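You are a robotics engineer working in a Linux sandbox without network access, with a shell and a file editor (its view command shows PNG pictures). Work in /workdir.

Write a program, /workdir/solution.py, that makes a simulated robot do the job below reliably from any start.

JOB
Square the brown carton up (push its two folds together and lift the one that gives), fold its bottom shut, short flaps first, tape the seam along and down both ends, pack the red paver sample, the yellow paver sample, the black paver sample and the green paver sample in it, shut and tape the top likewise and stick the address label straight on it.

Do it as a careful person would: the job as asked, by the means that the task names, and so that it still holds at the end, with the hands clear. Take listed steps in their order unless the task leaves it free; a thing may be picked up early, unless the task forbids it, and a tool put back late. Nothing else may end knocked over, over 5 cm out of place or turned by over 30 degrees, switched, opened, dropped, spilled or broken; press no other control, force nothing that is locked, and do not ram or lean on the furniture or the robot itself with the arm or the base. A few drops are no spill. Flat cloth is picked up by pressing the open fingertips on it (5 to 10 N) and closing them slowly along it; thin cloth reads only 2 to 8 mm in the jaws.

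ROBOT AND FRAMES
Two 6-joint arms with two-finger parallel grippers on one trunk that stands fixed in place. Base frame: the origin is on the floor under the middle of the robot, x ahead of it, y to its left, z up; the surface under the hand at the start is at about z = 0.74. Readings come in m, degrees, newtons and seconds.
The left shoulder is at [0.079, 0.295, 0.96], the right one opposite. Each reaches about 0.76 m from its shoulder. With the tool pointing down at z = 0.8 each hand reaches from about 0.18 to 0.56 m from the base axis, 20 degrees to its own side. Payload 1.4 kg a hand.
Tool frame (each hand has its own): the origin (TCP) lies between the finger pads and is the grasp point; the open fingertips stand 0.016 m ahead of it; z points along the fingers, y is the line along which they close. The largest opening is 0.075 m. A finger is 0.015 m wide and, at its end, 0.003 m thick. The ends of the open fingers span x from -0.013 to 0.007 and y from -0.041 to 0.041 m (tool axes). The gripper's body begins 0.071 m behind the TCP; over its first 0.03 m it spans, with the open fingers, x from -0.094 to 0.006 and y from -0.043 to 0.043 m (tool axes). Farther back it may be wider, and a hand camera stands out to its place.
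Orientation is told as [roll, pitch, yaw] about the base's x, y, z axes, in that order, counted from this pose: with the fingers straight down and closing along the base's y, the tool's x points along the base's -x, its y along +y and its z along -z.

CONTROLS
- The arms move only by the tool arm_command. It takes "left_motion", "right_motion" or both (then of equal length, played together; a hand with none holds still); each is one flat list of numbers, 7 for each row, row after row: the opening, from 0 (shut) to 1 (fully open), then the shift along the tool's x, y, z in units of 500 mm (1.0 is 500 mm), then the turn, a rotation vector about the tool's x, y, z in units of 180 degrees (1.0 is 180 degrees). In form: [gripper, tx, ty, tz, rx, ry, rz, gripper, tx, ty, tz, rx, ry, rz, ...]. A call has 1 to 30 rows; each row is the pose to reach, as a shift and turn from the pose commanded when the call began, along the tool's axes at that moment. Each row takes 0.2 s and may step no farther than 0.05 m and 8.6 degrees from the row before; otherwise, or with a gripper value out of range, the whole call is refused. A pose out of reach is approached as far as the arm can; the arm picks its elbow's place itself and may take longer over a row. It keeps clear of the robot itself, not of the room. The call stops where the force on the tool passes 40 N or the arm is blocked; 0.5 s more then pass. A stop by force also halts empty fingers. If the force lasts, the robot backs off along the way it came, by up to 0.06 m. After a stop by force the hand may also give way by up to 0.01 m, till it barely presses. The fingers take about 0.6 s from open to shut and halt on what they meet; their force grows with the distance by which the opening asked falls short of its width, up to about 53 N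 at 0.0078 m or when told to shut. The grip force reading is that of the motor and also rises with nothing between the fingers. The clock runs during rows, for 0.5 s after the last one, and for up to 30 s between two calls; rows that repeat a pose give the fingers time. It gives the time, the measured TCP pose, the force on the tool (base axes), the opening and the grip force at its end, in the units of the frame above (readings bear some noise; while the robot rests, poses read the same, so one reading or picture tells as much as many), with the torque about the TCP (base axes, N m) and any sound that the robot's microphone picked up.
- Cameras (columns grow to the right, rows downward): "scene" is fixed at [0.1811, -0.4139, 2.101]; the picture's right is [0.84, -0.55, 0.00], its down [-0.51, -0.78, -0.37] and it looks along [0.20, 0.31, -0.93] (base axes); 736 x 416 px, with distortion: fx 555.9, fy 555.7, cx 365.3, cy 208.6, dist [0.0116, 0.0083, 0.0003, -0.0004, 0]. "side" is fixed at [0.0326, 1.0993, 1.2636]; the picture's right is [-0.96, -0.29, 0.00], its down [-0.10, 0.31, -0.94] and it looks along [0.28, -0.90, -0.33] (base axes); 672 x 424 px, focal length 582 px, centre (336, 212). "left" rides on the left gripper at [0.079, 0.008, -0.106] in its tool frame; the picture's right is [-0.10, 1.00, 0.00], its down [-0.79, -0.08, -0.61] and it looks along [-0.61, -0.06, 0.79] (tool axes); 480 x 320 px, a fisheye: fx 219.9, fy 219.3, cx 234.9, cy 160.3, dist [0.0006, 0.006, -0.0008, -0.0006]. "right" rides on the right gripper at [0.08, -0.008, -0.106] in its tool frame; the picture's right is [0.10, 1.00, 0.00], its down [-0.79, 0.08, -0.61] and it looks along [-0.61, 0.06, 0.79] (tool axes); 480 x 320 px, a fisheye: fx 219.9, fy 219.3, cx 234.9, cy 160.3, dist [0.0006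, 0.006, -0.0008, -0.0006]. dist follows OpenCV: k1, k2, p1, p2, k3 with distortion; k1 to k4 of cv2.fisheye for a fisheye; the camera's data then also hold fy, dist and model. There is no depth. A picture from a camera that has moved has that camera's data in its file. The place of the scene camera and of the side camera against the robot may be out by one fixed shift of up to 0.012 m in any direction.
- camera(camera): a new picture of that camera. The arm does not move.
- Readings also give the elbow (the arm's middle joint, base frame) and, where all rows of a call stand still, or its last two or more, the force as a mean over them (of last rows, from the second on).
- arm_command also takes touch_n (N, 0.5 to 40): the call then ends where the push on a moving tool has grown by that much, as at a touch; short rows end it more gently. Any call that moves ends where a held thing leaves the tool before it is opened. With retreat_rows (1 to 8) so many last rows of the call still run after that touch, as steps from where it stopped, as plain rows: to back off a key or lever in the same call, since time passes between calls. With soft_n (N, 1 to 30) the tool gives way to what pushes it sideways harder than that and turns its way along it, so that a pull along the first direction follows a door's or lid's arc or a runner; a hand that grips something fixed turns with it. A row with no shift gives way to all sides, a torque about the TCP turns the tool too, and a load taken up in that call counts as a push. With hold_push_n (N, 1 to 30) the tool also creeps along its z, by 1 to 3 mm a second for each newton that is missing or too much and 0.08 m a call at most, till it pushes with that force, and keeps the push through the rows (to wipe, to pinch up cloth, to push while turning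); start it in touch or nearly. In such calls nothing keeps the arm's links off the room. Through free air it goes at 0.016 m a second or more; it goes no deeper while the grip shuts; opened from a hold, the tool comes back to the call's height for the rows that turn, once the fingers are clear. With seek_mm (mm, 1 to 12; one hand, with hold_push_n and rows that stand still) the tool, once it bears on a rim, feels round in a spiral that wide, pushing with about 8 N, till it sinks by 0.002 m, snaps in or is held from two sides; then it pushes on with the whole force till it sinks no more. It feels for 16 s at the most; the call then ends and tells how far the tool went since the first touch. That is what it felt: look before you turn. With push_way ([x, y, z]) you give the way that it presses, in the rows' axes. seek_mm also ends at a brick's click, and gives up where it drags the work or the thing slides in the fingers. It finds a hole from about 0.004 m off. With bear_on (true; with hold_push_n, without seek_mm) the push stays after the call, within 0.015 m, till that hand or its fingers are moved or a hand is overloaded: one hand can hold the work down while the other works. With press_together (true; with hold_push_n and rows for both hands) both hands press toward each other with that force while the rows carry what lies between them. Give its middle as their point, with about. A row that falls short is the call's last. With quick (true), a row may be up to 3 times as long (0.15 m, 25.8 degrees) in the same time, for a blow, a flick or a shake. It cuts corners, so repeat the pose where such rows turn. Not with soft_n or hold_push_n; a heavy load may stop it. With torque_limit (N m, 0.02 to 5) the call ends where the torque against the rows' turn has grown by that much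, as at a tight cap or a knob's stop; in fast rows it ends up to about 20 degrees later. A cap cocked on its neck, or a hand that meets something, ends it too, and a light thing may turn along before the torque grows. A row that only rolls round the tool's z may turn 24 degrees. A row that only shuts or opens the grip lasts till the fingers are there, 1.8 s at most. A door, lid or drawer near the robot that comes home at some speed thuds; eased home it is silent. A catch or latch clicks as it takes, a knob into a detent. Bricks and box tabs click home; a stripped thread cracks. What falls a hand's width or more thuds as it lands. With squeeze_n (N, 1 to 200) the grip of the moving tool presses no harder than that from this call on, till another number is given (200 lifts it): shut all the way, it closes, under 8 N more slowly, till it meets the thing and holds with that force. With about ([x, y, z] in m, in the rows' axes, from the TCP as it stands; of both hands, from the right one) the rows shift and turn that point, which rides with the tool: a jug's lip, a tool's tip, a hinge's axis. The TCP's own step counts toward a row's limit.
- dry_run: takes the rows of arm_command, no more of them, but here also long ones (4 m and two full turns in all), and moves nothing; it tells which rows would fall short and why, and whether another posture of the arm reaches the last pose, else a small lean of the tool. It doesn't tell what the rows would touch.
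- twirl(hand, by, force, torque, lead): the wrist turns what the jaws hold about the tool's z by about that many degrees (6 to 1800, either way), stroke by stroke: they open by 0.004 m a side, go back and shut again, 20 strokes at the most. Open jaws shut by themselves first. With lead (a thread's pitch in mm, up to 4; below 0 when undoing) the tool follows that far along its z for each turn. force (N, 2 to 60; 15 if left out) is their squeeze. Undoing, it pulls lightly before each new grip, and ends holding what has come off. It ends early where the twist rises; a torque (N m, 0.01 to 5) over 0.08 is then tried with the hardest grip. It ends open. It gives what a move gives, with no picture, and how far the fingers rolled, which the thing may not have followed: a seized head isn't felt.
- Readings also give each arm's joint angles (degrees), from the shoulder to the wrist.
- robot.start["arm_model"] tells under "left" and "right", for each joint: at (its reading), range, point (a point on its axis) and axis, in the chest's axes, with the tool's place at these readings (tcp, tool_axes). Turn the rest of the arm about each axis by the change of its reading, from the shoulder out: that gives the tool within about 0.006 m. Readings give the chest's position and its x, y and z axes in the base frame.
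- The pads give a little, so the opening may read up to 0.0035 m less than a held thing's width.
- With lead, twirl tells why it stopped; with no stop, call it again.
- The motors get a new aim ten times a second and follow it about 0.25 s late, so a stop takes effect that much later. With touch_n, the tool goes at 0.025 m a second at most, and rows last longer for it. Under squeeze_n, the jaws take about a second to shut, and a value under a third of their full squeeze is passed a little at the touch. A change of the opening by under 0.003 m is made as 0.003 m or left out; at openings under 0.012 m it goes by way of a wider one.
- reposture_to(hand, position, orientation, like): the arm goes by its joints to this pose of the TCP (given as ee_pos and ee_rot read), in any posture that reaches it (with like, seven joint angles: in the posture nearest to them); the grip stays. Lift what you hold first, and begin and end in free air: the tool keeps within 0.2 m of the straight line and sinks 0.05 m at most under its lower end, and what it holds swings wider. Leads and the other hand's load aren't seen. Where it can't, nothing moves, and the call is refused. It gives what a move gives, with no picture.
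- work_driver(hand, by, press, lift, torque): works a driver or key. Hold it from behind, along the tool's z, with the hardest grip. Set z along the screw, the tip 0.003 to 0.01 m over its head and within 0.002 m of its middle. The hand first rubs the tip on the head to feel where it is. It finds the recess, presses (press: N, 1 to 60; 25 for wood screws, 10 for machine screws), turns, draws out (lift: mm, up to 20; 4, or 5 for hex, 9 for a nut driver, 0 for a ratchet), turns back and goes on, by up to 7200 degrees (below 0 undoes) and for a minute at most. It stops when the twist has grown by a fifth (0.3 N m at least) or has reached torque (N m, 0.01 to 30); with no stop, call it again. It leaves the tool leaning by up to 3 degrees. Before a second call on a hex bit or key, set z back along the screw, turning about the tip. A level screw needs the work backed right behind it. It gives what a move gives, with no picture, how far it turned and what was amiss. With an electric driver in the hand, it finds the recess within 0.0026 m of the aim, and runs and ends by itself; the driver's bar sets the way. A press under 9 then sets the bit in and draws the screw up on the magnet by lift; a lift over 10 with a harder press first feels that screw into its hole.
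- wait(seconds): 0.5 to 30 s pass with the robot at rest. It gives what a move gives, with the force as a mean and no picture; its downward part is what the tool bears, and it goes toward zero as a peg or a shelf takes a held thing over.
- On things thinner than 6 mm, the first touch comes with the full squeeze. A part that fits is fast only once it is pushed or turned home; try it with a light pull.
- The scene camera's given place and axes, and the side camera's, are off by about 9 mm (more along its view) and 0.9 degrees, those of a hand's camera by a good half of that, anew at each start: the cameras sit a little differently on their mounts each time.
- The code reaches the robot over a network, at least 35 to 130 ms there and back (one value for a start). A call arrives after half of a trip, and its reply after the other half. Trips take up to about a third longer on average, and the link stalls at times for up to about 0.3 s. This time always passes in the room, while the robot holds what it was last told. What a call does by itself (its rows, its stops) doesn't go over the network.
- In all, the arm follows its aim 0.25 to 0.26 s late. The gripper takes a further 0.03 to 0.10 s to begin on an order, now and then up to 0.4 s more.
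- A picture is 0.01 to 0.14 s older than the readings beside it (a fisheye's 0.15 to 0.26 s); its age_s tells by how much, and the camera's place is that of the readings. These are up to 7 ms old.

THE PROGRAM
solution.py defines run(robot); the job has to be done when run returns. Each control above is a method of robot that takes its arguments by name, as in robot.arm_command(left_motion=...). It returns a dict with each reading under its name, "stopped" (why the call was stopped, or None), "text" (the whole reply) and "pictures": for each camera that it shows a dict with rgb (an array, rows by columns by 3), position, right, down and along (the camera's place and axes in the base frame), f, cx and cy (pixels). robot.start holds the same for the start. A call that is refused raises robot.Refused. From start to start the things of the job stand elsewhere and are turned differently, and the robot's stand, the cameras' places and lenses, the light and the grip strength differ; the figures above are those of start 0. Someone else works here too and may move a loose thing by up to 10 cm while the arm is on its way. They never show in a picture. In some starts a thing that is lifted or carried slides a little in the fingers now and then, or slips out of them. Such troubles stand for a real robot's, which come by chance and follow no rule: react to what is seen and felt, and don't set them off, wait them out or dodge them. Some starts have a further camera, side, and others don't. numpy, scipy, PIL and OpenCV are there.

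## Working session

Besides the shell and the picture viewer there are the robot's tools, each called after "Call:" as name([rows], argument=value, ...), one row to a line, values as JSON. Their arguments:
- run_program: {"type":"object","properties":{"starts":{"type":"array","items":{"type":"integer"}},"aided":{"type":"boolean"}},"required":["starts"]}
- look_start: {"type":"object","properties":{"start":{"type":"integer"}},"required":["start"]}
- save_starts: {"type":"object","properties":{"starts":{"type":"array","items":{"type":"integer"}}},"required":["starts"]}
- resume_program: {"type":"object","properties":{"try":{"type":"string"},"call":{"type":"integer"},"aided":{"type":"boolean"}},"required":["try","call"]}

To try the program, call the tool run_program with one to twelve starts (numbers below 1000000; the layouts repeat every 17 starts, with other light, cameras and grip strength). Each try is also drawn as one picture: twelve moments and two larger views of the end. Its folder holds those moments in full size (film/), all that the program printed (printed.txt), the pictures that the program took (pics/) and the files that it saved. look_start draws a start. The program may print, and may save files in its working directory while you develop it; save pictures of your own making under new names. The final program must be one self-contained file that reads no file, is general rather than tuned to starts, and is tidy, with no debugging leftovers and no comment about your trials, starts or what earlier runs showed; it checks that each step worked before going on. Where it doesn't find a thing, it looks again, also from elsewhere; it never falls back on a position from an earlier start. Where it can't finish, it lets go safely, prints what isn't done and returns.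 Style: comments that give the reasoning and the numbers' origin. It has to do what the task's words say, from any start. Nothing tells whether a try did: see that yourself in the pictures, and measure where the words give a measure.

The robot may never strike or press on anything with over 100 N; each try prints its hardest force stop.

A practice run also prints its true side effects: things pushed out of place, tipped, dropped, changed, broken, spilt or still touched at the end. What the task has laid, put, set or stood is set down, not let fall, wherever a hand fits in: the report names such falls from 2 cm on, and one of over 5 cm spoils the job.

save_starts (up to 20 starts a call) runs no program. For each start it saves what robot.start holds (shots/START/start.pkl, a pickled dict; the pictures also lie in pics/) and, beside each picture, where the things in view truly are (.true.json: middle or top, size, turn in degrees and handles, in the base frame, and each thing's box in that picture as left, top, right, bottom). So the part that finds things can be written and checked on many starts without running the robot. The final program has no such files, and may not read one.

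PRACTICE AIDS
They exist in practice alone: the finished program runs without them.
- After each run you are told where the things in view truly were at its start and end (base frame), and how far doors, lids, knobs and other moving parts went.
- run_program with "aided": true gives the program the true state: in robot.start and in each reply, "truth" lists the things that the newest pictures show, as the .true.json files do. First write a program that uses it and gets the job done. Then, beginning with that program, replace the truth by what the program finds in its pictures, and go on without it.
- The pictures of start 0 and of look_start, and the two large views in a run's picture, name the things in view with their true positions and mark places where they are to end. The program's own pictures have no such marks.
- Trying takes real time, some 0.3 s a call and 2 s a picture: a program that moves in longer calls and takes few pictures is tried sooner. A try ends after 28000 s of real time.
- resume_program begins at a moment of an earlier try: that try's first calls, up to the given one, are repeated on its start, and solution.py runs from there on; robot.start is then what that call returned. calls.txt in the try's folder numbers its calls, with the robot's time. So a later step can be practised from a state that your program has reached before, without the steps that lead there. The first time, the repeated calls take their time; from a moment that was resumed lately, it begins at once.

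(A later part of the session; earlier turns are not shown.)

Call:
run_program(starts=[51,52,53,54,56,57,58,60,62,64,66,67], aided=true)

```text
start 51: the program ran to its end; ended at 319 s after 167 calls; force stops 0; side effects: none; picture: runs/075_start51/film.png
truly, at the start (base frame, m): brown carton middle [0.521, -0.101, 0.742], turned -109.0 degrees; paver sample middle [0.324, 0.241, 0.757], turned -135.0 degrees; brown carton inside top [0.481, -0.087, 0.818], turned -109.0 degrees; paver sample middle [0.338, -0.013, 0.757], turned 6.0 degrees; paver sample middle [0.487, 0.12, 0.757], turned -85.0 degrees; paver sample middle [0.443, 0.233, 0.757], turned 75.0 degrees; address label middle [0.58, 0.12, 0.815], turned -90.0 degrees; brown carton front bottom flap middle [0.439, -0.073, 0.742], turned to 0.0 degrees (shut 90.0, open 0.0); brown carton left bottom flap middle [0.454, -0.041, 0.748], turned to 0.0 degrees (shut 90.0, open 0.0); brown carton back bottom flap middle [0.392, -0.215, 0.751], turned to 0.0 degrees (shut 90.0, open 0.0); brown carton right bottom flap middle [0.384, -0.25, 0.744], turned to -0.0 degrees (shut 90.0, open 0.0); brown carton left wall middle [0.532, -0.068, 0.748], turned to 2.0 degrees (shut 90.0, open 0.0); brown carton back wall middle [0.473, -0.243, 0.751], turned to 178.0 degrees (shut 90.0, open 0.0); brown carton left top flap middle [0.611, -0.094, 0.748], turned to 0.0 degrees (shut 90.0, open 0.0); brown carton front top flap middle [0.603, -0.128, 0.742], turned to 0.0 degrees (shut 90.0, open 0.0); brown carton back top flap middle [0.555, -0.27, 0.751], turned to 0.0 degrees (shut 90.0, open 0.0)
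truly, at the end (base frame, m): brown carton middle [0.309, -0.061, 0.864], turned -54.0 degrees; paver sample middle [0.324, 0.241, 0.757], turned -135.0 degrees; brown carton inside top [0.372, -0.017, 0.906], turned -54.0 degrees; paver sample middle [0.399, 0.326, 0.757], turned 91.0 degrees; paver sample middle [0.487, 0.12, 0.757], turned -85.0 degrees; paver sample middle [0.443, 0.233, 0.757], turned 75.0 degrees; address label middle [0.58, 0.12, 0.815], turned -90.0 degrees; brown carton left bottom flap middle [0.33, 0.041, 0.911], turned to 86.2 degrees (shut 90.0, open 0.0); brown carton front bottom flap middle [0.323, -0.052, 0.947], turned to 25.2 degrees (shut 90.0, open 0.0); brown carton right wall middle [0.438, -0.109, 0.864], turned to 88.5 degrees (shut 90.0, open 0.0); brown carton right bottom flap middle [0.417, -0.078, 0.914], turned to 80.6 degrees (shut 90.0, open 0.0); brown carton left wall middle [0.308, 0.073, 0.864], turned to 88.6 degrees (shut 90.0, open 0.0); brown carton right top flap middle [0.438, -0.109, 0.782], turned to -0.1 degrees (shut 90.0, open 0.0); brown carton back bottom flap middle [0.44, 0.027, 0.95], turned to -6.7 degrees (shut 90.0, open 0.0); brown carton front top flap middle [0.309, -0.062, 0.778], turned to -1.1 degrees (shut 90.0, open 0.0); brown carton back wall middle [0.437, 0.025, 0.864], turned to 91.4 degrees (shut 90.0, open 0.0)
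truly, parts that move: brown carton front bottom flap turns from 90 (shut) to 0 (open) degrees: 0 at the start, -0.8 to 59.1 on the way, 25.2 at the end; brown carton left bottom flap turns from 90 (shut) to 0 (open) degrees: 0 at the start, -0.1 to 106.4 on the way, 86.2 at the end; brown carton back bottom flap turns from 90 (shut) to 0 (open) degrees: 0 at the start, -20.9 to 0.5 on the way, -6.7 at the end; brown carton right bottom flap turns from 90 (shut) to 0 (open) degrees: -0 at the start, -0.1 to 118.6 on the way, 80.6 at the end; brown carton left wall turns from 90 (shut) to 0 (open) degrees: 2 at the start, 2 to 135 on the way, 88.6 at the end; brown carton back wall turns from 90 (shut) to 0 (open) degrees: 178 at the start, 45 to 178 on the way, 91.4 at the end; brown carton left top flap turns from 90 (shut) to 0 (open) degrees: 0 at the start, 0 to 0 on the way, 0 at the end; brown carton front top flap turns from 90 (shut) to 0 (open) degrees: 0 at the start, -2.4 to 1.4 on the way, -1.1 at the end
FAILED 5 fold the bottom shut long ['fold_long_flaps:709'] Failed('the near flap does not go down')

start 52: the program ran to its end; ended at 343 s after 225 calls; force stops 0; side effects: none; picture: runs/075_start52/film.png
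truly, at the start (base frame, m): brown carton middle [0.46, -0.175, 0.742], turned -90.0 degrees; paver sample middle [0.415, 0.079, 0.757], turned 72.0 degrees; brown carton inside top [0.418, -0.175, 0.818], turned -90.0 degrees; paver sample middle [0.339, 0.185, 0.757], turned -156.0 degrees; paver sample middle [0.434, 0.185, 0.757], turned 142.0 degrees; paver sample middle [0.539, 0.182, 0.757], turned -102.0 degrees; address label middle [0.58, 0.07, 0.815], turned -90.0 degrees; brown carton left bottom flap middle [0.378, -0.14, 0.748], turned to 0.0 degrees (shut 90.0, open 0.0); brown carton front bottom flap middle [0.374, -0.175, 0.742], turned to 0.0 degrees (shut 90.0, open 0.0); brown carton left wall middle [0.46, -0.14, 0.748], turned to 2.0 degrees (shut 90.0, open 0.0); brown carton back bottom flap middle [0.374, -0.325, 0.751], turned to 0.0 degrees (shut 90.0, open 0.0); brown carton right bottom flap middle [0.378, -0.36, 0.744], turned to -0.0 degrees (shut 90.0, open 0.0); brown carton left top flap middle [0.542, -0.14, 0.748], turned to 0.0 degrees (shut 90.0, open 0.0); brown carton back wall middle [0.46, -0.325, 0.751], turned to 178.0 degrees (shut 90.0, open 0.0); brown carton front top flap middle [0.546, -0.175, 0.742], turned to 0.0 degrees (shut 90.0, open 0.0)
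truly, at the end (base frame, m): brown carton middle [0.442, -0.147, 0.742], turned -73.0 degrees; paver sample middle [0.402, 0.296, 0.757], turned 91.0 degrees; brown carton inside top [0.402, -0.159, 0.818], turned -73.0 degrees; paver sample middle [0.339, 0.185, 0.757], turned -156.0 degrees; paver sample middle [0.434, 0.185, 0.757], turned 142.0 degrees; paver sample middle [0.539, 0.182, 0.757], turned -102.0 degrees; address label middle [0.58, 0.07, 0.815], turned -90.0 degrees; brown carton left wall middle [0.432, -0.113, 0.748], turned to 2.0 degrees (shut 90.0, open 0.0); brown carton right wall middle [0.498, -0.324, 0.744], turned to 2.0 degrees (shut 90.0, open 0.0); brown carton left bottom flap middle [0.353, -0.138, 0.748], turned to 0.1 degrees (shut 90.0, open 0.0); brown carton left top flap middle [0.511, -0.089, 0.748], turned to 0.1 degrees (shut 90.0, open 0.0); brown carton right bottom flap middle [0.419, -0.348, 0.744], turned to 0.1 degrees (shut 90.0, open 0.0); brown carton back wall middle [0.487, -0.29, 0.751], turned to 178.0 degrees (shut 90.0, open 0.0); brown carton front bottom flap middle [0.36, -0.173, 0.742], turned to 0.0 degrees (shut 90.0, open 0.0); brown carton back bottom flap middle [0.405, -0.316, 0.751], turned to 0.2 degrees (shut 90.0, open 0.0); brown carton front top flap middle [0.525, -0.121, 0.742], turned to 0.0 degrees (shut 90.0, open 0.0)
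truly, parts that move: brown carton left bottom flap turns from 90 (shut) to 0 (open) degrees: 0 at the start, 0 to 0.1 on the way, 0.1 at the end; brown carton front bottom flap turns from 90 (shut) to 0 (open) degrees: 0 at the start, 0 to 0.1 on the way, 0 at the end; brown carton left wall turns from 90 (shut) to 0 (open) degrees: 2 at the start, 2 to 6.3 on the way, 2 at the end; brown carton back bottom flap turns from 90 (shut) to 0 (open) degrees: 0 at the start, 0 to 0.2 on the way, 0.2 at the end; brown carton right bottom flap turns from 90 (shut) to 0 (open) degrees: -0 at the start, -0 to 0.2 on the way, 0.1 at the end; brown carton left top flap turns from 90 (shut) to 0 (open) degrees: 0 at the start, 0 to 0.1 on the way, 0.1 at the end; brown carton back wall turns from 90 (shut) to 0 (open) degrees: 178 at the start, 173.7 to 178 on the way, 178 at the end; brown carton front top flap turns from 90 (shut) to 0 (open) degrees: 0 at the start, 0 to 0.1 on the way, 0 at the end
FAILED 2 square the carton up ['square_up:559'] Failed('the carton does not stay open')

start 53: the program ran to its end; ended at 181 s after 105 calls; force stops 0; side effects: none; picture: runs/075_start53/film.png
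truly, at the start (base frame, m): brown carton middle [0.395, -0.164, 0.742], turned -66.0 degrees; paver sample middle [0.368, 0.21, 0.757], turned 87.0 degrees; brown carton inside top [0.357, -0.181, 0.818], turned -66.0 degrees; paver sample middle [0.356, 0.071, 0.757], turned -89.0 degrees; paver sample middle [0.614, -0.033, 0.757], turned 124.0 degrees; paver sample middle [0.486, 0.204, 0.757], turned 22.0 degrees; address label middle [0.583, 0.218, 0.815], turned -95.0 degrees; brown carton back bottom flap middle [0.378, -0.336, 0.751], turned to 0.0 degrees (shut 90.0, open 0.0); brown carton right bottom flap middle [0.396, -0.366, 0.744], turned to -0.0 degrees (shut 90.0, open 0.0); brown carton back wall middle [0.457, -0.3, 0.751], turned to 178.0 degrees (shut 90.0, open 0.0); brown carton right wall middle [0.471, -0.333, 0.744], turned to 2.0 degrees (shut 90.0, open 0.0); red tape gun middle [0.517, -0.472, 0.769], turned -3.0 degrees; brown carton front bottom flap middle [0.317, -0.199, 0.742], turned to 0.0 degrees (shut 90.0, open 0.0); brown carton left bottom flap middle [0.306, -0.165, 0.748], turned to 0.0 degrees (shut 90.0, open 0.0); brown carton back top flap middle [0.535, -0.265, 0.751], turned to 0.0 degrees (shut 90.0, open 0.0); brown carton left wall middle [0.381, -0.132, 0.748], turned to 2.0 degrees (shut 90.0, open 0.0)
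truly, at the end (base frame, m): paver sample middle [0.368, 0.21, 0.757], turned 87.0 degrees; brown carton inside top [0.357, -0.181, 0.818], turned -66.0 degrees; paver sample middle [0.393, 0.305, 0.757], turned -89.0 degrees; paver sample middle [0.573, 0.064, 0.757], turned 94.0 degrees; paver sample middle [0.486, 0.204, 0.757], turned 22.0 degrees; address label middle [0.583, 0.218, 0.815], turned -95.0 degrees; brown carton back top flap middle [0.535, -0.265, 0.751], turned to 0.0 degrees (shut 90.0, open 0.0); brown carton front bottom flap middle [0.317, -0.199, 0.742], turned to 0.0 degrees (shut 90.0, open 0.0); brown carton right wall middle [0.471, -0.333, 0.744], turned to 2.0 degrees (shut 90.0, open 0.0); brown carton back bottom flap middle [0.378, -0.336, 0.751], turned to 0.0 degrees (shut 90.0, open 0.0); brown carton back wall middle [0.457, -0.3, 0.751], turned to 178.0 degrees (shut 90.0, open 0.0); brown carton left bottom flap middle [0.306, -0.165, 0.748], turned to 0.0 degrees (shut 90.0, open 0.0); brown carton right bottom flap middle [0.396, -0.366, 0.744], turned to -0.0 degrees (shut 90.0, open 0.0); brown carton left wall middle [0.381, -0.132, 0.748], turned to 2.0 degrees (shut 90.0, open 0.0); brown carton front top flap middle [0.474, -0.128, 0.742], turned to 0.0 degrees (shut 90.0, open 0.0); brown carton left top flap middle [0.456, -0.098, 0.748], turned to 0.0 degrees (shut 90.0, open 0.0)
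truly, parts that move: brown carton back bottom flap turns from 90 (shut) to 0 (open) degrees: 0 at the start, 0 to 0 on the way, 0 at the end; brown carton right bottom flap turns from 90 (shut) to 0 (open) degrees: -0 at the start, -0 to -0 on the way, -0 at the end; brown carton back wall turns from 90 (shut) to 0 (open) degrees: 178 at the start, 178 to 178 on the way, 178 at the end; brown carton right wall turns from 90 (shut) to 0 (open) degrees: 2 at the start, 2 to 2 on the way, 2 at the end; brown carton front bottom flap turns from 90 (shut) to 0 (open) degrees: 0 at the start, 0 to 0 on the way, 0 at the end; brown carton left bottom flap turns from 90 (shut) to 0 (open) degrees: 0 at the start, 0 to 0 on the way, 0 at the end; brown carton back top flap turns from 90 (shut) to 0 (open) degrees: 0 at the start, 0 to 0 on the way, 0 at the end; brown carton left wall turns from 90 (shut) to 0 (open) degrees: 2 at the start, 2 to 2 on the way, 2 at the end
FAILED 2 square the carton up ['square_up:551', 'pop:506', 'slide_carton:482', 'travel:184'] Failed('the right hand ran into something')

start 54: the program ran to its end; ended at 170 s after 89 calls; force stops 0; side effects: none; picture: runs/075_start54/film.png
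truly, at the start (base frame, m): brown carton middle [0.377, -0.113, 0.742], turned -6.0 degrees; paver sample middle [0.397, 0.194, 0.757], turned -162.0 degrees; brown carton inside top [0.373, -0.155, 0.818], turned -6.0 degrees; paver sample middle [0.285, 0.099, 0.757], turned -66.0 degrees; paver sample middle [0.301, 0.272, 0.757], turned 157.0 degrees; paver sample middle [0.383, 0.074, 0.757], turned 174.0 degrees; address label middle [0.532, 0.138, 0.815], turned -114.0 degrees; brown carton left wall middle [0.342, -0.109, 0.748], turned to 2.0 degrees (shut 90.0, open 0.0); brown carton left bottom flap middle [0.334, -0.191, 0.748], turned to 0.0 degrees (shut 90.0, open 0.0); brown carton left top flap middle [0.351, -0.027, 0.748], turned to 0.0 degrees (shut 90.0, open 0.0); brown carton front bottom flap middle [0.369, -0.199, 0.742], turned to 0.0 degrees (shut 90.0, open 0.0); brown carton front top flap middle [0.386, -0.027, 0.742], turned to 0.0 degrees (shut 90.0, open 0.0); brown carton back wall middle [0.527, -0.128, 0.751], turned to 178.0 degrees (shut 90.0, open 0.0); brown carton back bottom flap middle [0.518, -0.214, 0.751], turned to 0.0 degrees (shut 90.0, open 0.0); brown carton back top flap middle [0.535, -0.042, 0.751], turned to 0.0 degrees (shut 90.0, open 0.0); brown carton right bottom flap middle [0.553, -0.213, 0.744], turned to -0.0 degrees (shut 90.0, open 0.0)
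truly, at the end (base frame, m): paver sample middle [0.397, 0.194, 0.757], turned -162.0 degrees; brown carton inside top [0.363, -0.252, 0.818], turned -43.0 degrees; paver sample middle [0.285, 0.099, 0.757], turned -66.0 degrees; paver sample middle [0.301, 0.272, 0.757], turned 157.0 degrees; paver sample middle [0.456, 0.278, 0.757], turned -124.0 degrees; address label middle [0.532, 0.138, 0.815], turned -114.0 degrees; brown carton front bottom flap middle [0.332, -0.284, 0.742], turned to 0.1 degrees (shut 90.0, open 0.0); brown carton left bottom flap middle [0.31, -0.257, 0.748], turned to 0.0 degrees (shut 90.0, open 0.0); brown carton front top flap middle [0.451, -0.159, 0.742], turned to 0.0 degrees (shut 90.0, open 0.0); brown carton left top flap middle [0.423, -0.138, 0.748], turned to 0.0 degrees (shut 90.0, open 0.0); brown carton left wall middle [0.366, -0.197, 0.748], turned to 2.0 degrees (shut 90.0, open 0.0); brown carton back top flap middle [0.56, -0.262, 0.751], turned to 0.5 degrees (shut 90.0, open 0.0); brown carton back bottom flap middle [0.441, -0.387, 0.751], turned to 0.0 degrees (shut 90.0, open 0.0); brown carton right top flap middle [0.583, -0.289, 0.744], turned to -0.1 degrees (shut 90.0, open 0.0); brown carton right bottom flap middle [0.47, -0.409, 0.744], turned to 0.1 degrees (shut 90.0, open 0.0); brown carton back wall middle [0.501, -0.324, 0.751], turned to 178.0 degrees (shut 90.0, open 0.0)
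truly, parts that move: brown carton left wall turns from 90 (shut) to 0 (open) degrees: 2 at the start, 2 to 2 on the way, 2 at the end; brown carton left bottom flap turns from 90 (shut) to 0 (open) degrees: 0 at the start, 0 to 0 on the way, 0 at the end; brown carton left top flap turns from 90 (shut) to 0 (open) degrees: 0 at the start, 0 to 0 on the way, 0 at the end; brown carton front bottom flap turns from 90 (shut) to 0 (open) degrees: 0 at the start, 0 to 0.1 on the way, 0.1 at the end; brown carton front top flap turns from 90 (shut) to 0 (open) degrees: 0 at the start, 0 to 0 on the way, 0 at the end; brown carton back wall turns from 90 (shut) to 0 (open) degrees: 178 at the start, 178 to 178 on the way, 178 at the end; brown carton back bottom flap turns from 90 (shut) to 0 (open) degrees: 0 at the start, 0 to 0 on the way, 0 at the end; brown carton back top flap turns from 90 (shut) to 0 (open) degrees: 0 at the start, 0 to 0.5 on the way, 0.5 at the end
FAILED 2 square the carton up ['square_up:551', 'pop:506', 'slide_carton:482', 'travel:184'] Failed('the right hand ran into something')

start 56: the program ran to its end; ended at 404 s after 215 calls; force stops 0; side effects: sample carton back bottom is still touched; sc gun is still touched; picture: runs/075_start56/film.png
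truly, at the start (base frame, m): brown carton middle [0.495, -0.102, 0.742], turned -78.0 degrees; paver sample middle [0.373, 0.096, 0.757], turned -90.0 degrees; brown carton inside top [0.454, -0.111, 0.818], turned -78.0 degrees; paver sample middle [0.248, 0.319, 0.757], turned 38.0 degrees; paver sample middle [0.344, 0.204, 0.757], turned 92.0 degrees; paver sample middle [0.242, 0.015, 0.757], turned -154.0 degrees; address label middle [0.475, 0.232, 0.815], turned -101.0 degrees; brown carton left bottom flap middle [0.407, -0.085, 0.748], turned to 0.0 degrees (shut 90.0, open 0.0); brown carton front bottom flap middle [0.411, -0.12, 0.742], turned to 0.1 degrees (shut 90.0, open 0.0); label feeder middle [0.501, 0.227, 0.777], turned -101.0 degrees; brown carton left wall middle [0.488, -0.068, 0.748], turned to 2.0 degrees (shut 90.0, open 0.0); brown carton back bottom flap middle [0.443, -0.267, 0.751], turned to 0.0 degrees (shut 90.0, open 0.0); brown carton left top flap middle [0.568, -0.05, 0.748], turned to 0.0 degrees (shut 90.0, open 0.0); brown carton right bottom flap middle [0.454, -0.3, 0.744], turned to -0.0 degrees (shut 90.0, open 0.0); brown carton back wall middle [0.527, -0.248, 0.751], turned to 178.0 degrees (shut 90.0, open 0.0); brown carton front top flap middle [0.58, -0.084, 0.742], turned to 0.0 degrees (shut 90.0, open 0.0)
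truly, at the end (base frame, m): brown carton middle [0.344, -0.105, 0.867], turned -63.0 degrees; paver sample middle [0.518, 0.362, 0.757], turned -124.0 degrees; brown carton inside top [0.412, -0.069, 0.909], turned -63.0 degrees; paver sample middle [0.248, 0.319, 0.757], turned 38.0 degrees; paver sample middle [0.344, 0.204, 0.757], turned 92.0 degrees; paver sample middle [0.377, 0.338, 0.757], turned -124.0 degrees; address label middle [0.473, 0.239, 0.815], turned -104.0 degrees; red tape gun middle [0.342, 0.06, 1.078], turned -62.0 degrees; brown carton left bottom flap middle [0.379, -0.007, 0.909], turned to 90.0 degrees (shut 90.0, open 0.0); brown carton left wall middle [0.364, 0.027, 0.864], turned to 87.4 degrees (shut 90.0, open 0.0); brown carton back bottom flap middle [0.449, -0.058, 0.915], turned to 90.3 degrees (shut 90.0, open 0.0); brown carton back wall middle [0.484, -0.042, 0.867], turned to 92.6 degrees (shut 90.0, open 0.0); brown carton front bottom flap middle [0.377, -0.086, 0.915], turned to 90.3 degrees (shut 90.0, open 0.0); brown carton left top flap middle [0.365, 0.024, 0.781], turned to 0.8 degrees (shut 90.0, open 0.0); brown carton back top flap middle [0.482, -0.045, 0.78], turned to 4.3 degrees (shut 90.0, open 0.0); brown carton right bottom flap middle [0.448, -0.137, 0.913], turned to 90.0 degrees (shut 90.0, open 0.0)
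truly, parts that move: brown carton left bottom flap turns from 90 (shut) to 0 (open) degrees: 0 at the start, -1.3 to 112.3 on the way, 90 at the end; brown carton front bottom flap turns from 90 (shut) to 0 (open) degrees: 0.1 at the start, -0.7 to 90.3 on the way, 90.3 at the end; brown carton left wall turns from 90 (shut) to 0 (open) degrees: 2 at the start, 2 to 135 on the way, 87.4 at the end; brown carton back bottom flap turns from 90 (shut) to 0 (open) degrees: 0 at the start, -21.4 to 90.3 on the way, 90.3 at the end; brown carton left top flap turns from 90 (shut) to 0 (open) degrees: 0 at the start, 0 to 1.8 on the way, 0.8 at the end; brown carton right bottom flap turns from 90 (shut) to 0 (open) degrees: -0 at the start, -0 to 115 on the way, 90 at the end; brown carton back wall turns from 90 (shut) to 0 (open) degrees: 178 at the start, 45 to 178 on the way, 92.6 at the end; brown carton front top flap turns from 90 (shut) to 0 (open) degrees: 0 at the start, -2 to 1.5 on the way, 0.1 at the end
FAILED 6 tape the bottom ['tape:775'] Failed('the left hand cannot reach (0.4739 0.0677 0.9510 | -67.9 -4.6 -20.8)')

start 57: the program ran to its end; ended at 342 s after 187 calls; force stops 3, the hardest at 40 N; side effects: sample carton front bottom is still touched; picture: runs/075_start57/film.png
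truly, at the start (base frame, m): paver sample middle [0.539, 0.232, 0.757], turned 59.0 degrees; brown carton inside top [0.464, -0.144, 0.818], turned -110.0 degrees; paver sample middle [0.411, 0.155, 0.757], turned -96.0 degrees; paver sample middle [0.396, 0.244, 0.757], turned 97.0 degrees; paver sample middle [0.548, 0.123, 0.757], turned 46.0 degrees; address label middle [0.693, 0.14, 0.815], turned -77.0 degrees; brown carton left bottom flap middle [0.439, -0.097, 0.748], turned to 0.0 degrees (shut 90.0, open 0.0); brown carton front bottom flap middle [0.423, -0.129, 0.742], turned to 0.0 degrees (shut 90.0, open 0.0); brown carton back bottom flap middle [0.371, -0.27, 0.751], turned to 0.0 degrees (shut 90.0, open 0.0); brown carton right bottom flap middle [0.362, -0.304, 0.744], turned to -0.0 degrees (shut 90.0, open 0.0); brown carton left wall middle [0.516, -0.126, 0.748], turned to 2.0 degrees (shut 90.0, open 0.0); brown carton back wall middle [0.452, -0.3, 0.751], turned to 178.0 degrees (shut 90.0, open 0.0); brown carton right wall middle [0.44, -0.333, 0.744], turned to 2.0 degrees (shut 90.0, open 0.0); label feeder middle [0.718, 0.146, 0.777], turned -77.0 degrees; brown carton left top flap middle [0.593, -0.155, 0.748], turned to 0.0 degrees (shut 90.0, open 0.0); brown carton front top flap middle [0.585, -0.189, 0.742], turned to 0.0 degrees (shut 90.0, open 0.0)
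truly, at the end (base frame, m): brown carton middle [0.372, -0.125, 0.866], turned -50.0 degrees; paver sample middle [0.539, 0.232, 0.757], turned 59.0 degrees; brown carton inside top [0.431, -0.074, 0.908], turned -50.0 degrees; paver sample middle [0.411, 0.155, 0.757], turned -96.0 degrees; paver sample middle [0.396, 0.244, 0.757], turned 97.0 degrees; paver sample middle [0.548, 0.123, 0.757], turned 46.0 degrees; address label middle [0.693, 0.14, 0.815], turned -77.0 degrees; brown carton front bottom flap middle [0.371, -0.124, 0.952], turned to -1.1 degrees (shut 90.0, open 0.0); brown carton right bottom flap middle [0.504, -0.161, 0.949], turned to 1.4 degrees (shut 90.0, open 0.0); brown carton left bottom flap middle [0.36, 0.01, 0.947], turned to -1.2 degrees (shut 90.0, open 0.0); brown carton left wall middle [0.361, 0.008, 0.864], turned to 87.6 degrees (shut 90.0, open 0.0); brown carton right wall middle [0.505, -0.162, 0.867], turned to 87.6 degrees (shut 90.0, open 0.0); brown carton back bottom flap middle [0.496, -0.026, 0.951], turned to -5.2 degrees (shut 90.0, open 0.0); brown carton front top flap middle [0.372, -0.126, 0.779], turned to -1.4 degrees (shut 90.0, open 0.0); brown carton back wall middle [0.493, -0.03, 0.865], turned to 92.4 degrees (shut 90.0, open 0.0); brown carton left top flap middle [0.361, 0.007, 0.782], turned to 0.3 degrees (shut 90.0, open 0.0)
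truly, parts that move: brown carton left bottom flap turns from 90 (shut) to 0 (open) degrees: 0 at the start, -1.2 to 0.3 on the way, -1.2 at the end; brown carton front bottom flap turns from 90 (shut) to 0 (open) degrees: 0 at the start, -1.1 to 0.3 on the way, -1.1 at the end; brown carton back bottom flap turns from 90 (shut) to 0 (open) degrees: 0 at the start, -21.8 to 0.8 on the way, -5.2 at the end; brown carton right bottom flap turns from 90 (shut) to 0 (open) degrees: -0 at the start, -0.1 to 7.6 on the way, 1.4 at the end; brown carton left wall turns from 90 (shut) to 0 (open) degrees: 2 at the start, 2 to 135 on the way, 87.6 at the end; brown carton back wall turns from 90 (shut) to 0 (open) degrees: 178 at the start, 45 to 178 on the way, 92.4 at the end; brown carton right wall turns from 90 (shut) to 0 (open) degrees: 2 at the start, 2 to 135 on the way, 87.6 at the end; brown carton left top flap turns from 90 (shut) to 0 (open) degrees: 0 at the start, 0 to 0.4 on the way, 0.3 at the end
FAILED 4 fold the bottom shut short ['fold_short_flaps:677', 'fold_right_flap:641'] Failed('the right short flap does not bend')

start 58: the program ran to its end; ended at 601 s after 322 calls; force stops 0; side effects: sc yellow is still touched; picture: runs/075_start58/film.png
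truly, at the start (base frame, m): brown carton middle [0.341, -0.108, 0.742], turned -78.0 degrees; paver sample middle [0.312, 0.133, 0.757], turned -97.0 degrees; brown carton inside top [0.299, -0.116, 0.818], turned -78.0 degrees; paver sample middle [0.291, 0.273, 0.757], turned -113.0 degrees; paver sample middle [0.411, 0.092, 0.757], turned -107.0 degrees; paver sample middle [0.382, 0.259, 0.757], turned 12.0 degrees; address label middle [0.549, 0.183, 0.815], turned -55.0 degrees; brown carton left bottom flap middle [0.253, -0.09, 0.748], turned to 0.0 degrees (shut 90.0, open 0.0); brown carton left wall middle [0.333, -0.073, 0.748], turned to 2.0 degrees (shut 90.0, open 0.0); brown carton front bottom flap middle [0.256, -0.125, 0.742], turned to 0.0 degrees (shut 90.0, open 0.0); brown carton left top flap middle [0.414, -0.056, 0.748], turned to 0.0 degrees (shut 90.0, open 0.0); brown carton front top flap middle [0.425, -0.09, 0.742], turned to 0.0 degrees (shut 90.0, open 0.0); brown carton back bottom flap middle [0.287, -0.272, 0.751], turned to 0.0 degrees (shut 90.0, open 0.0); brown carton back wall middle [0.371, -0.254, 0.751], turned to 178.0 degrees (shut 90.0, open 0.0); brown carton back top flap middle [0.456, -0.237, 0.751], turned to 0.0 degrees (shut 90.0, open 0.0); label feeder middle [0.57, 0.198, 0.777], turned -55.0 degrees
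truly, at the end (base frame, m): brown carton middle [0.372, -0.206, 0.864], turned -47.0 degrees; paver sample middle [0.446, -0.237, 0.932], turned -117.0 degrees; brown carton inside top [0.427, -0.154, 0.907], turned -47.0 degrees; paver sample middle [0.44, -0.169, 0.949], turned -140.0 degrees; paver sample middle [0.431, 0.151, 0.757], turned -57.0 degrees; paver sample middle [0.382, 0.259, 0.757], turned 12.0 degrees; address label middle [0.549, 0.183, 0.815], turned -55.0 degrees; brown carton back bottom flap middle [0.46, -0.133, 0.914], turned to 90.1 degrees (shut 90.0, open 0.0); brown carton front bottom flap middle [0.399, -0.181, 0.913], turned to 90.2 degrees (shut 90.0, open 0.0); brown carton right bottom flap middle [0.481, -0.21, 0.91], turned to 89.9 degrees (shut 90.0, open 0.0); brown carton left bottom flap middle [0.378, -0.104, 0.91], turned to 89.9 degrees (shut 90.0, open 0.0); brown carton back wall middle [0.488, -0.106, 0.867], turned to 92.5 degrees (shut 90.0, open 0.0); brown carton right wall middle [0.507, -0.238, 0.865], turned to 87.5 degrees (shut 90.0, open 0.0); brown carton left wall middle [0.354, -0.074, 0.865], turned to 87.5 degrees (shut 90.0, open 0.0); brown carton back top flap middle [0.49, -0.105, 0.78], turned to -0.0 degrees (shut 90.0, open 0.0); brown carton front top flap middle [0.374, -0.204, 0.778], turned to 2.3 degrees (shut 90.0, open 0.0)
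truly, parts that move: brown carton left bottom flap turns from 90 (shut) to 0 (open) degrees: 0 at the start, 0 to 112.8 on the way, 89.9 at the end; brown carton left wall turns from 90 (shut) to 0 (open) degrees: 2 at the start, 2 to 135 on the way, 87.5 at the end; brown carton front bottom flap turns from 90 (shut) to 0 (open) degrees: 0 at the start, -0.9 to 90.3 on the way, 90.2 at the end; brown carton left top flap turns from 90 (shut) to 0 (open) degrees: 0 at the start, 0 to 1 on the way, 0.8 at the end; brown carton front top flap turns from 90 (shut) to 0 (open) degrees: 0 at the start, -2.9 to 2.3 on the way, 2.3 at the end; brown carton back bottom flap turns from 90 (shut) to 0 (open) degrees: 0 at the start, -20.9 to 90.3 on the way, 90.1 at the end; brown carton back wall turns from 90 (shut) to 0 (open) degrees: 178 at the start, 45 to 178 on the way, 92.5 at the end; brown carton back top flap turns from 90 (shut) to 0 (open) degrees: 0 at the start, -0.7 to 7.7 on the way, -0 at the end
FAILED 9 pack the yellow paver ['<lambda>:898', 'carrying:303', 'pack:829'] Failed('the left hand cannot reach (0.4685 -0.1855 0.9583 | 0.0 -44.0 -50.0)')

start 60: the program ran to its end; ended at 513 s after 253 calls; force stops 0; side effects: sc yellow is still touched; picture: runs/075_start60/film.png
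truly, at the start (base frame, m): brown carton middle [0.41, -0.025, 0.742], turned -90.0 degrees; paver sample middle [0.312, 0.151, 0.757], turned -53.0 degrees; brown carton inside top [0.368, -0.025, 0.818], turned -90.0 degrees; paver sample middle [0.493, 0.338, 0.757], turned -121.0 degrees; paver sample middle [0.422, 0.204, 0.757], turned -15.0 degrees; paver sample middle [0.299, 0.344, 0.757], turned 126.0 degrees; address label middle [0.53, 0.22, 0.815], turned -90.0 degrees; brown carton left bottom flap middle [0.328, 0.01, 0.748], turned to 0.0 degrees (shut 90.0, open 0.0); brown carton front bottom flap middle [0.324, -0.025, 0.742], turned to 0.0 degrees (shut 90.0, open 0.0); brown carton left wall middle [0.41, 0.01, 0.748], turned to 2.0 degrees (shut 90.0, open 0.0); brown carton back bottom flap middle [0.324, -0.175, 0.751], turned to 0.0 degrees (shut 90.0, open 0.0); brown carton right bottom flap middle [0.328, -0.21, 0.744], turned to -0.0 degrees (shut 90.0, open 0.0); brown carton back wall middle [0.41, -0.175, 0.751], turned to 178.0 degrees (shut 90.0, open 0.0); label feeder middle [0.556, 0.22, 0.777], turned -90.0 degrees; brown carton left top flap middle [0.492, 0.01, 0.748], turned to 0.0 degrees (shut 90.0, open 0.0); brown carton front top flap middle [0.496, -0.025, 0.742], turned to 0.0 degrees (shut 90.0, open 0.0)
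truly, at the end (base frame, m): brown carton middle [0.37, -0.185, 0.864], turned -47.0 degrees; paver sample middle [0.464, -0.234, 0.932], turned -113.0 degrees; brown carton inside top [0.425, -0.134, 0.908], turned -47.0 degrees; paver sample middle [0.456, -0.169, 0.948], turned -133.0 degrees; paver sample middle [0.422, 0.204, 0.757], turned -15.0 degrees; paver sample middle [0.299, 0.344, 0.757], turned 126.0 degrees; address label middle [0.53, 0.22, 0.815], turned -90.0 degrees; brown carton right bottom flap middle [0.479, -0.189, 0.91], turned to 90.0 degrees (shut 90.0, open 0.0); brown carton back bottom flap middle [0.458, -0.112, 0.915], turned to 90.0 degrees (shut 90.0, open 0.0); brown carton front bottom flap middle [0.397, -0.16, 0.913], turned to 90.3 degrees (shut 90.0, open 0.0); brown carton left bottom flap middle [0.376, -0.083, 0.91], turned to 90.0 degrees (shut 90.0, open 0.0); brown carton back wall middle [0.486, -0.085, 0.868], turned to 92.5 degrees (shut 90.0, open 0.0); brown carton left wall middle [0.352, -0.053, 0.866], turned to 87.5 degrees (shut 90.0, open 0.0); brown carton back top flap middle [0.488, -0.084, 0.782], turned to 0.8 degrees (shut 90.0, open 0.0); brown carton front top flap middle [0.373, -0.183, 0.778], turned to 2.2 degrees (shut 90.0, open 0.0); brown carton left top flap middle [0.354, -0.052, 0.784], turned to 0.8 degrees (shut 90.0, open 0.0)
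truly, parts that move: brown carton left bottom flap turns from 90 (shut) to 0 (open) degrees: 0 at the start, -0.2 to 113.9 on the way, 90 at the end; brown carton front bottom flap turns from 90 (shut) to 0 (open) degrees: 0 at the start, -1 to 90.3 on the way, 90.3 at the end; brown carton left wall turns from 90 (shut) to 0 (open) degrees: 2 at the start, 2 to 135 on the way, 87.5 at the end; brown carton back bottom flap turns from 90 (shut) to 0 (open) degrees: 0 at the start, -22.1 to 90.3 on the way, 90 at the end; brown carton right bottom flap turns from 90 (shut) to 0 (open) degrees: -0 at the start, -0 to 118.4 on the way, 90 at the end; brown carton back wall turns from 90 (shut) to 0 (open) degrees: 178 at the start, 45 to 178 on the way, 92.5 at the end; brown carton left top flap turns from 90 (shut) to 0 (open) degrees: 0 at the start, 0 to 1.7 on the way, 0.8 at the end; brown carton front top flap turns from 90 (shut) to 0 (open) degrees: 0 at the start, -3.2 to 2.2 on the way, 2.2 at the end
FAILED 9 pack the yellow paver ['<lambda>:898', 'carrying:303', 'pack:829'] Failed('the left hand cannot reach (0.4697 -0.1813 0.9550 | -0.0 -44.0 -45.7)')

start 62: the program ran to its end; ended at 497 s after 256 calls; force stops 0; side effects: sc yellow is still touched; picture: runs/075_start62/film.png
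truly, at the start (base frame, m): brown carton middle [0.489, -0.1, 0.742], turned -66.0 degrees; paver sample middle [0.386, 0.129, 0.757], turned 28.0 degrees; brown carton inside top [0.45, -0.117, 0.818], turned -66.0 degrees; paver sample middle [0.51, 0.339, 0.757], turned 62.0 degrees; paver sample middle [0.461, 0.241, 0.757], turned 148.0 degrees; paver sample middle [0.346, 0.229, 0.757], turned -84.0 degrees; address label middle [0.598, 0.168, 0.815], turned -88.0 degrees; brown carton left bottom flap middle [0.399, -0.101, 0.748], turned to 0.0 degrees (shut 90.0, open 0.0); brown carton front bottom flap middle [0.41, -0.134, 0.742], turned to 0.0 degrees (shut 90.0, open 0.0); brown carton left wall middle [0.475, -0.067, 0.748], turned to 2.0 degrees (shut 90.0, open 0.0); brown carton left top flap middle [0.55, -0.034, 0.748], turned to 0.0 degrees (shut 90.0, open 0.0); brown carton front top flap middle [0.568, -0.065, 0.742], turned to 0.0 degrees (shut 90.0, open 0.0); label feeder middle [0.624, 0.169, 0.777], turned -88.0 degrees; brown carton back bottom flap middle [0.47, -0.272, 0.751], turned to 0.0 degrees (shut 90.0, open 0.0); brown carton back wall middle [0.549, -0.237, 0.751], turned to 178.0 degrees (shut 90.0, open 0.0); brown carton right bottom flap middle [0.488, -0.302, 0.744], turned to -0.0 degrees (shut 90.0, open 0.0)
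truly, at the end (base frame, m): brown carton middle [0.372, -0.205, 0.863], turned -43.0 degrees; paver sample middle [0.451, -0.23, 0.934], turned 59.0 degrees; brown carton inside top [0.422, -0.152, 0.912], turned -43.0 degrees; paver sample middle [0.449, -0.164, 0.957], turned 40.0 degrees; paver sample middle [0.461, 0.241, 0.757], turned 148.0 degrees; paver sample middle [0.346, 0.229, 0.757], turned -84.0 degrees; address label middle [0.598, 0.168, 0.815], turned -88.0 degrees; brown carton back bottom flap middle [0.453, -0.129, 0.922], turned to 90.1 degrees (shut 90.0, open 0.0); brown carton right bottom flap middle [0.479, -0.204, 0.915], turned to 90.0 degrees (shut 90.0, open 0.0); brown carton front bottom flap middle [0.395, -0.18, 0.915], turned to 90.3 degrees (shut 90.0, open 0.0); brown carton left bottom flap middle [0.37, -0.105, 0.914], turned to 90.0 degrees (shut 90.0, open 0.0); brown carton right wall middle [0.508, -0.228, 0.87], turned to 87.5 degrees (shut 90.0, open 0.0); brown carton left wall middle [0.346, -0.074, 0.871], turned to 87.5 degrees (shut 90.0, open 0.0); brown carton right top flap middle [0.514, -0.223, 0.788], turned to -0.0 degrees (shut 90.0, open 0.0); brown carton front top flap middle [0.379, -0.198, 0.777], turned to 2.6 degrees (shut 90.0, open 0.0); brown carton left top flap middle [0.352, -0.069, 0.788], turned to 0.8 degrees (shut 90.0, open 0.0)
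truly, parts that move: brown carton left bottom flap turns from 90 (shut) to 0 (open) degrees: 0 at the start, 0 to 107.7 on the way, 90 at the end; brown carton front bottom flap turns from 90 (shut) to 0 (open) degrees: 0 at the start, -0.6 to 90.3 on the way, 90.3 at the end; brown carton left wall turns from 90 (shut) to 0 (open) degrees: 2 at the start, 2 to 135 on the way, 87.5 at the end; brown carton left top flap turns from 90 (shut) to 0 (open) degrees: 0 at the start, 0 to 4.5 on the way, 0.8 at the end; brown carton front top flap turns from 90 (shut) to 0 (open) degrees: 0 at the start, -3.8 to 3.2 on the way, 2.6 at the end; brown carton back bottom flap turns from 90 (shut) to 0 (open) degrees: 0 at the start, -21.7 to 90.3 on the way, 90.1 at the end; brown carton back wall turns from 90 (shut) to 0 (open) degrees: 178 at the start, 45 to 178 on the way, 92.5 at the end; brown carton right bottom flap turns from 90 (shut) to 0 (open) degrees: -0 at the start, -0 to 114.9 on the way, 90 at the end
FAILED 9 pack the yellow paver ['<lambda>:898', 'carrying:303', 'pack:829'] Failed('the left hand cannot reach (0.4745 -0.1933 0.9550 | 0.0 -44.0 -49.7)')

start 64: the program ran to its end; ended at 646 s after 344 calls; force stops 0; side effects: none; picture: runs/075_start64/film.png
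truly, at the start (base frame, m): brown carton middle [0.4, -0.084, 0.742], turned -106.0 degrees; paver sample middle [0.291, 0.103, 0.757], turned -2.0 degrees; brown carton inside top [0.36, -0.072, 0.818], turned -106.0 degrees; paver sample middle [0.284, 0.258, 0.757], turned 114.0 degrees; paver sample middle [0.39, 0.111, 0.757], turned 134.0 degrees; paver sample middle [0.392, 0.269, 0.757], turned 55.0 degrees; address label middle [0.599, 0.132, 0.815], turned -91.0 degrees; brown carton left bottom flap middle [0.331, -0.027, 0.748], turned to 0.0 degrees (shut 90.0, open 0.0); brown carton front bottom flap middle [0.317, -0.059, 0.742], turned to 0.0 degrees (shut 90.0, open 0.0); brown carton left wall middle [0.41, -0.05, 0.748], turned to 2.0 degrees (shut 90.0, open 0.0); brown carton back bottom flap middle [0.275, -0.203, 0.751], turned to 0.0 degrees (shut 90.0, open 0.0); brown carton back wall middle [0.358, -0.228, 0.751], turned to 178.0 degrees (shut 90.0, open 0.0); brown carton left top flap middle [0.489, -0.074, 0.748], turned to 0.0 degrees (shut 90.0, open 0.0); brown carton front top flap middle [0.483, -0.108, 0.742], turned to 0.0 degrees (shut 90.0, open 0.0); brown carton back top flap middle [0.44, -0.252, 0.751], turned to 0.0 degrees (shut 90.0, open 0.0); label feeder middle [0.625, 0.131, 0.777], turned -91.0 degrees
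truly, at the end (base frame, m): brown carton middle [0.501, -0.002, 0.895], turned -58.0 degrees; paver sample middle [0.52, -0.024, 0.915], turned 46.0 degrees; paver sample middle [0.647, 0.007, 0.777], turned 111.0 degrees; paver sample middle [0.486, 0.204, 0.757], turned 129.0 degrees; paver sample middle [0.392, 0.269, 0.757], turned 55.0 degrees; address label middle [0.599, 0.132, 0.815], turned -91.0 degrees; brown carton left wall middle [0.443, 0.09, 0.818], turned to 87.4 degrees (shut 90.0, open 0.0); brown carton left bottom flap middle [0.501, 0.082, 0.82], turned to 88.8 degrees (shut 90.0, open 0.0); brown carton left top flap middle [0.376, 0.042, 0.819], turned to 8.1 degrees (shut 90.0, open 0.0); label feeder middle [0.625, 0.131, 0.777], turned -91.0 degrees; brown carton front bottom flap middle [0.561, 0.036, 0.865], turned to 52.8 degrees (shut 90.0, open 0.0); brown carton back bottom flap middle [0.566, 0.031, 0.771], turned to 50.1 degrees (shut 90.0, open 0.0); brown carton back wall middle [0.504, -0.007, 0.742], turned to 92.6 degrees (shut 90.0, open 0.0); brown carton front top flap middle [0.428, -0.048, 0.894], turned to 1.5 degrees (shut 90.0, open 0.0); brown carton back top flap middle [0.431, -0.053, 0.743], turned to 1.3 degrees (shut 90.0, open 0.0); brown carton right bottom flap middle [0.58, -0.043, 0.817], turned to 88.7 degrees (shut 90.0, open 0.0)
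truly, parts that move: brown carton left bottom flap turns from 90 (shut) to 0 (open) degrees: 0 at the start, 0 to 116.3 on the way, 88.8 at the end; brown carton front bottom flap turns from 90 (shut) to 0 (open) degrees: 0 at the start, -0.9 to 90.3 on the way, 52.8 at the end; brown carton left wall turns from 90 (shut) to 0 (open) degrees: 2 at the start, 2 to 135 on the way, 87.4 at the end; brown carton back bottom flap turns from 90 (shut) to 0 (open) degrees: 0 at the start, -22 to 90.3 on the way, 50.1 at the end; brown carton back wall turns from 90 (shut) to 0 (open) degrees: 178 at the start, 45 to 178 on the way, 92.6 at the end; brown carton left top flap turns from 90 (shut) to 0 (open) degrees: 0 at the start, 0 to 8.2 on the way, 8.1 at the end; brown carton front top flap turns from 90 (shut) to 0 (open) degrees: 0 at the start, -2.1 to 2.7 on the way, 1.5 at the end; brown carton back top flap turns from 90 (shut) to 0 (open) degrees: 0 at the start, -3 to 2.8 on the way, 1.3 at the end
FAILED 10 pack the black paver ['<lambda>:898', 'carrying:303', 'pack:820', 'take:280'] Failed('cannot get hold of the black')

start 66: the program ran to its end; ended at 111 s after 62 calls; force stops 0; side effects: none; picture: runs/075_start66/film.png
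truly, at the start (base frame, m): brown carton middle [0.391, -0.217, 0.742], turned -10.0 degrees; paver sample middle [0.422, 0.191, 0.757], turned 123.0 degrees; brown carton inside top [0.383, -0.259, 0.818], turned -10.0 degrees; paver sample middle [0.325, 0.116, 0.757], turned -87.0 degrees; paver sample middle [0.427, 0.004, 0.757], turned 9.0 degrees; paver sample middle [0.327, 0.028, 0.757], turned 153.0 degrees; address label middle [0.555, 0.025, 0.815], turned -66.0 degrees; brown carton left top flap middle [0.371, -0.13, 0.748], turned to 0.0 degrees (shut 90.0, open 0.0); brown carton left wall middle [0.356, -0.211, 0.748], turned to 2.0 degrees (shut 90.0, open 0.0); brown carton front top flap middle [0.406, -0.132, 0.742], turned to 0.0 degrees (shut 90.0, open 0.0); brown carton left bottom flap middle [0.342, -0.292, 0.748], turned to 0.0 degrees (shut 90.0, open 0.0); brown carton front bottom flap middle [0.376, -0.302, 0.742], turned to 0.0 degrees (shut 90.0, open 0.0); label feeder middle [0.578, 0.036, 0.777], turned -66.0 degrees; brown carton back top flap middle [0.554, -0.159, 0.751], turned to 0.0 degrees (shut 90.0, open 0.0); brown carton back wall middle [0.538, -0.244, 0.751], turned to 178.0 degrees (shut 90.0, open 0.0); brown carton back bottom flap middle [0.523, -0.329, 0.751], turned to 0.0 degrees (shut 90.0, open 0.0)
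truly, at the end (base frame, m): paver sample middle [0.422, 0.191, 0.757], turned 123.0 degrees; brown carton inside top [0.383, -0.259, 0.818], turned -10.0 degrees; paver sample middle [0.325, 0.116, 0.757], turned -87.0 degrees; paver sample middle [0.427, 0.004, 0.757], turned 9.0 degrees; paver sample middle [0.327, 0.028, 0.757], turned 153.0 degrees; address label middle [0.555, 0.025, 0.815], turned -66.0 degrees; red tape gun middle [0.432, -0.567, 0.769], turned 26.0 degrees; brown carton left bottom flap middle [0.342, -0.292, 0.748], turned to 0.0 degrees (shut 90.0, open 0.0)
truly, parts that move: brown carton left top flap turns from 90 (shut) to 0 (open) degrees: 0 at the start, 0 to 0 on the way, 0 at the end; brown carton left wall turns from 90 (shut) to 0 (open) degrees: 2 at the start, 2 to 2 on the way, 2 at the end; brown carton front top flap turns from 90 (shut) to 0 (open) degrees: 0 at the start, 0 to 0 on the way, 0 at the end; brown carton left bottom flap turns from 90 (shut) to 0 (open) degrees: 0 at the start, 0 to 0 on the way, 0 at the end; brown carton front bottom flap turns from 90 (shut) to 0 (open) degrees: 0 at the start, 0 to 0 on the way, 0 at the end; brown carton back top flap turns from 90 (shut) to 0 (open) degrees: 0 at the start, 0 to 0 on the way, 0 at the end; brown carton back wall turns from 90 (shut) to 0 (open) degrees: 178 at the start, 178 to 178 on the way, 178 at the end; brown carton back bottom flap turns from 90 (shut) to 0 (open) degrees: 0 at the start, 0 to 0 on the way, 0 at the end
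FAILED 1 make room ['make_room:405', 'carrying:303', 'move_paver:372', 'take:280'] Failed('cannot get hold of the black')

start 67: the program ran to its end; ended at 376 s after 235 calls; force stops 0; side effects: none; picture: runs/075_start67/film.png
truly, at the start (base frame, m): paver sample middle [0.301, -0.005, 0.757], turned -38.0 degrees; brown carton inside top [0.452, -0.169, 0.818], turned -121.0 degrees; paver sample middle [0.319, 0.214, 0.757], turned 101.0 degrees; paver sample middle [0.422, 0.014, 0.757], turned 20.0 degrees; paver sample middle [0.412, 0.211, 0.757], turned 171.0 degrees; address label middle [0.563, 0.047, 0.815], turned -116.0 degrees; brown carton back bottom flap middle [0.337, -0.275, 0.751], turned to 0.0 degrees (shut 90.0, open 0.0); brown carton front bottom flap middle [0.414, -0.146, 0.742], turned to 0.0 degrees (shut 90.0, open 0.0); brown carton left bottom flap middle [0.435, -0.118, 0.748], turned to 0.0 degrees (shut 90.0, open 0.0); brown carton right bottom flap middle [0.322, -0.307, 0.744], turned to -0.0 degrees (shut 90.0, open 0.0); brown carton back wall middle [0.411, -0.319, 0.751], turned to 178.0 degrees (shut 90.0, open 0.0); brown carton left wall middle [0.506, -0.16, 0.748], turned to 2.0 degrees (shut 90.0, open 0.0); brown carton right wall middle [0.393, -0.35, 0.744], turned to 2.0 degrees (shut 90.0, open 0.0); brown carton back top flap middle [0.485, -0.364, 0.751], turned to 0.0 degrees (shut 90.0, open 0.0); brown carton front top flap middle [0.562, -0.235, 0.742], turned to 0.0 degrees (shut 90.0, open 0.0); brown carton left top flap middle [0.577, -0.203, 0.748], turned to 0.0 degrees (shut 90.0, open 0.0)
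truly, at the end (base frame, m): brown carton middle [0.43, -0.19, 0.742], turned -71.0 degrees; paver sample middle [0.522, 0.215, 0.757], turned 123.0 degrees; brown carton inside top [0.39, -0.204, 0.818], turned -71.0 degrees; paver sample middle [0.319, 0.214, 0.757], turned 101.0 degrees; paver sample middle [0.403, 0.32, 0.757], turned 91.0 degrees; paver sample middle [0.412, 0.211, 0.757], turned 171.0 degrees; address label middle [0.563, 0.047, 0.815], turned -116.0 degrees; brown carton left wall middle [0.419, -0.157, 0.748], turned to 2.0 degrees (shut 90.0, open 0.0); brown carton right wall middle [0.489, -0.366, 0.744], turned to 2.0 degrees (shut 90.0, open 0.0); brown carton left bottom flap middle [0.341, -0.183, 0.748], turned to 0.0 degrees (shut 90.0, open 0.0); brown carton left top flap middle [0.497, -0.131, 0.748], turned to 0.0 degrees (shut 90.0, open 0.0); brown carton right bottom flap middle [0.411, -0.392, 0.744], turned to 0.0 degrees (shut 90.0, open 0.0); brown carton back wall middle [0.478, -0.333, 0.751], turned to 178.0 degrees (shut 90.0, open 0.0); brown carton front bottom flap middle [0.349, -0.218, 0.742], turned to 0.0 degrees (shut 90.0, open 0.0); brown carton back bottom flap middle [0.396, -0.36, 0.751], turned to 0.2 degrees (shut 90.0, open 0.0); brown carton back top flap middle [0.56, -0.305, 0.751], turned to 0.1 degrees (shut 90.0, open 0.0)
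truly, parts that move: brown carton back bottom flap turns from 90 (shut) to 0 (open) degrees: 0 at the start, 0 to 0.2 on the way, 0.2 at the end; brown carton front bottom flap turns from 90 (shut) to 0 (open) degrees: 0 at the start, 0 to 0.1 on the way, 0 at the end; brown carton left bottom flap turns from 90 (shut) to 0 (open) degrees: 0 at the start, 0 to 0 on the way, 0 at the end; brown carton right bottom flap turns from 90 (shut) to 0 (open) degrees: -0 at the start, -0 to -0 on the way, 0 at the end; brown carton back wall turns from 90 (shut) to 0 (open) degrees: 178 at the start, 174 to 178 on the way, 178 at the end; brown carton left wall turns from 90 (shut) to 0 (open) degrees: 2 at the start, 2 to 6 on the way, 2 at the end; brown carton right wall turns from 90 (shut) to 0 (open) degrees: 2 at the start, 2 to 6 on the way, 2 at the end; brown carton back top flap turns from 90 (shut) to 0 (open) degrees: 0 at the start, 0 to 0.1 on the way, 0.1 at the end
FAILED 2 square the carton up ['square_up:559'] Failed('the carton does not stay open')
```

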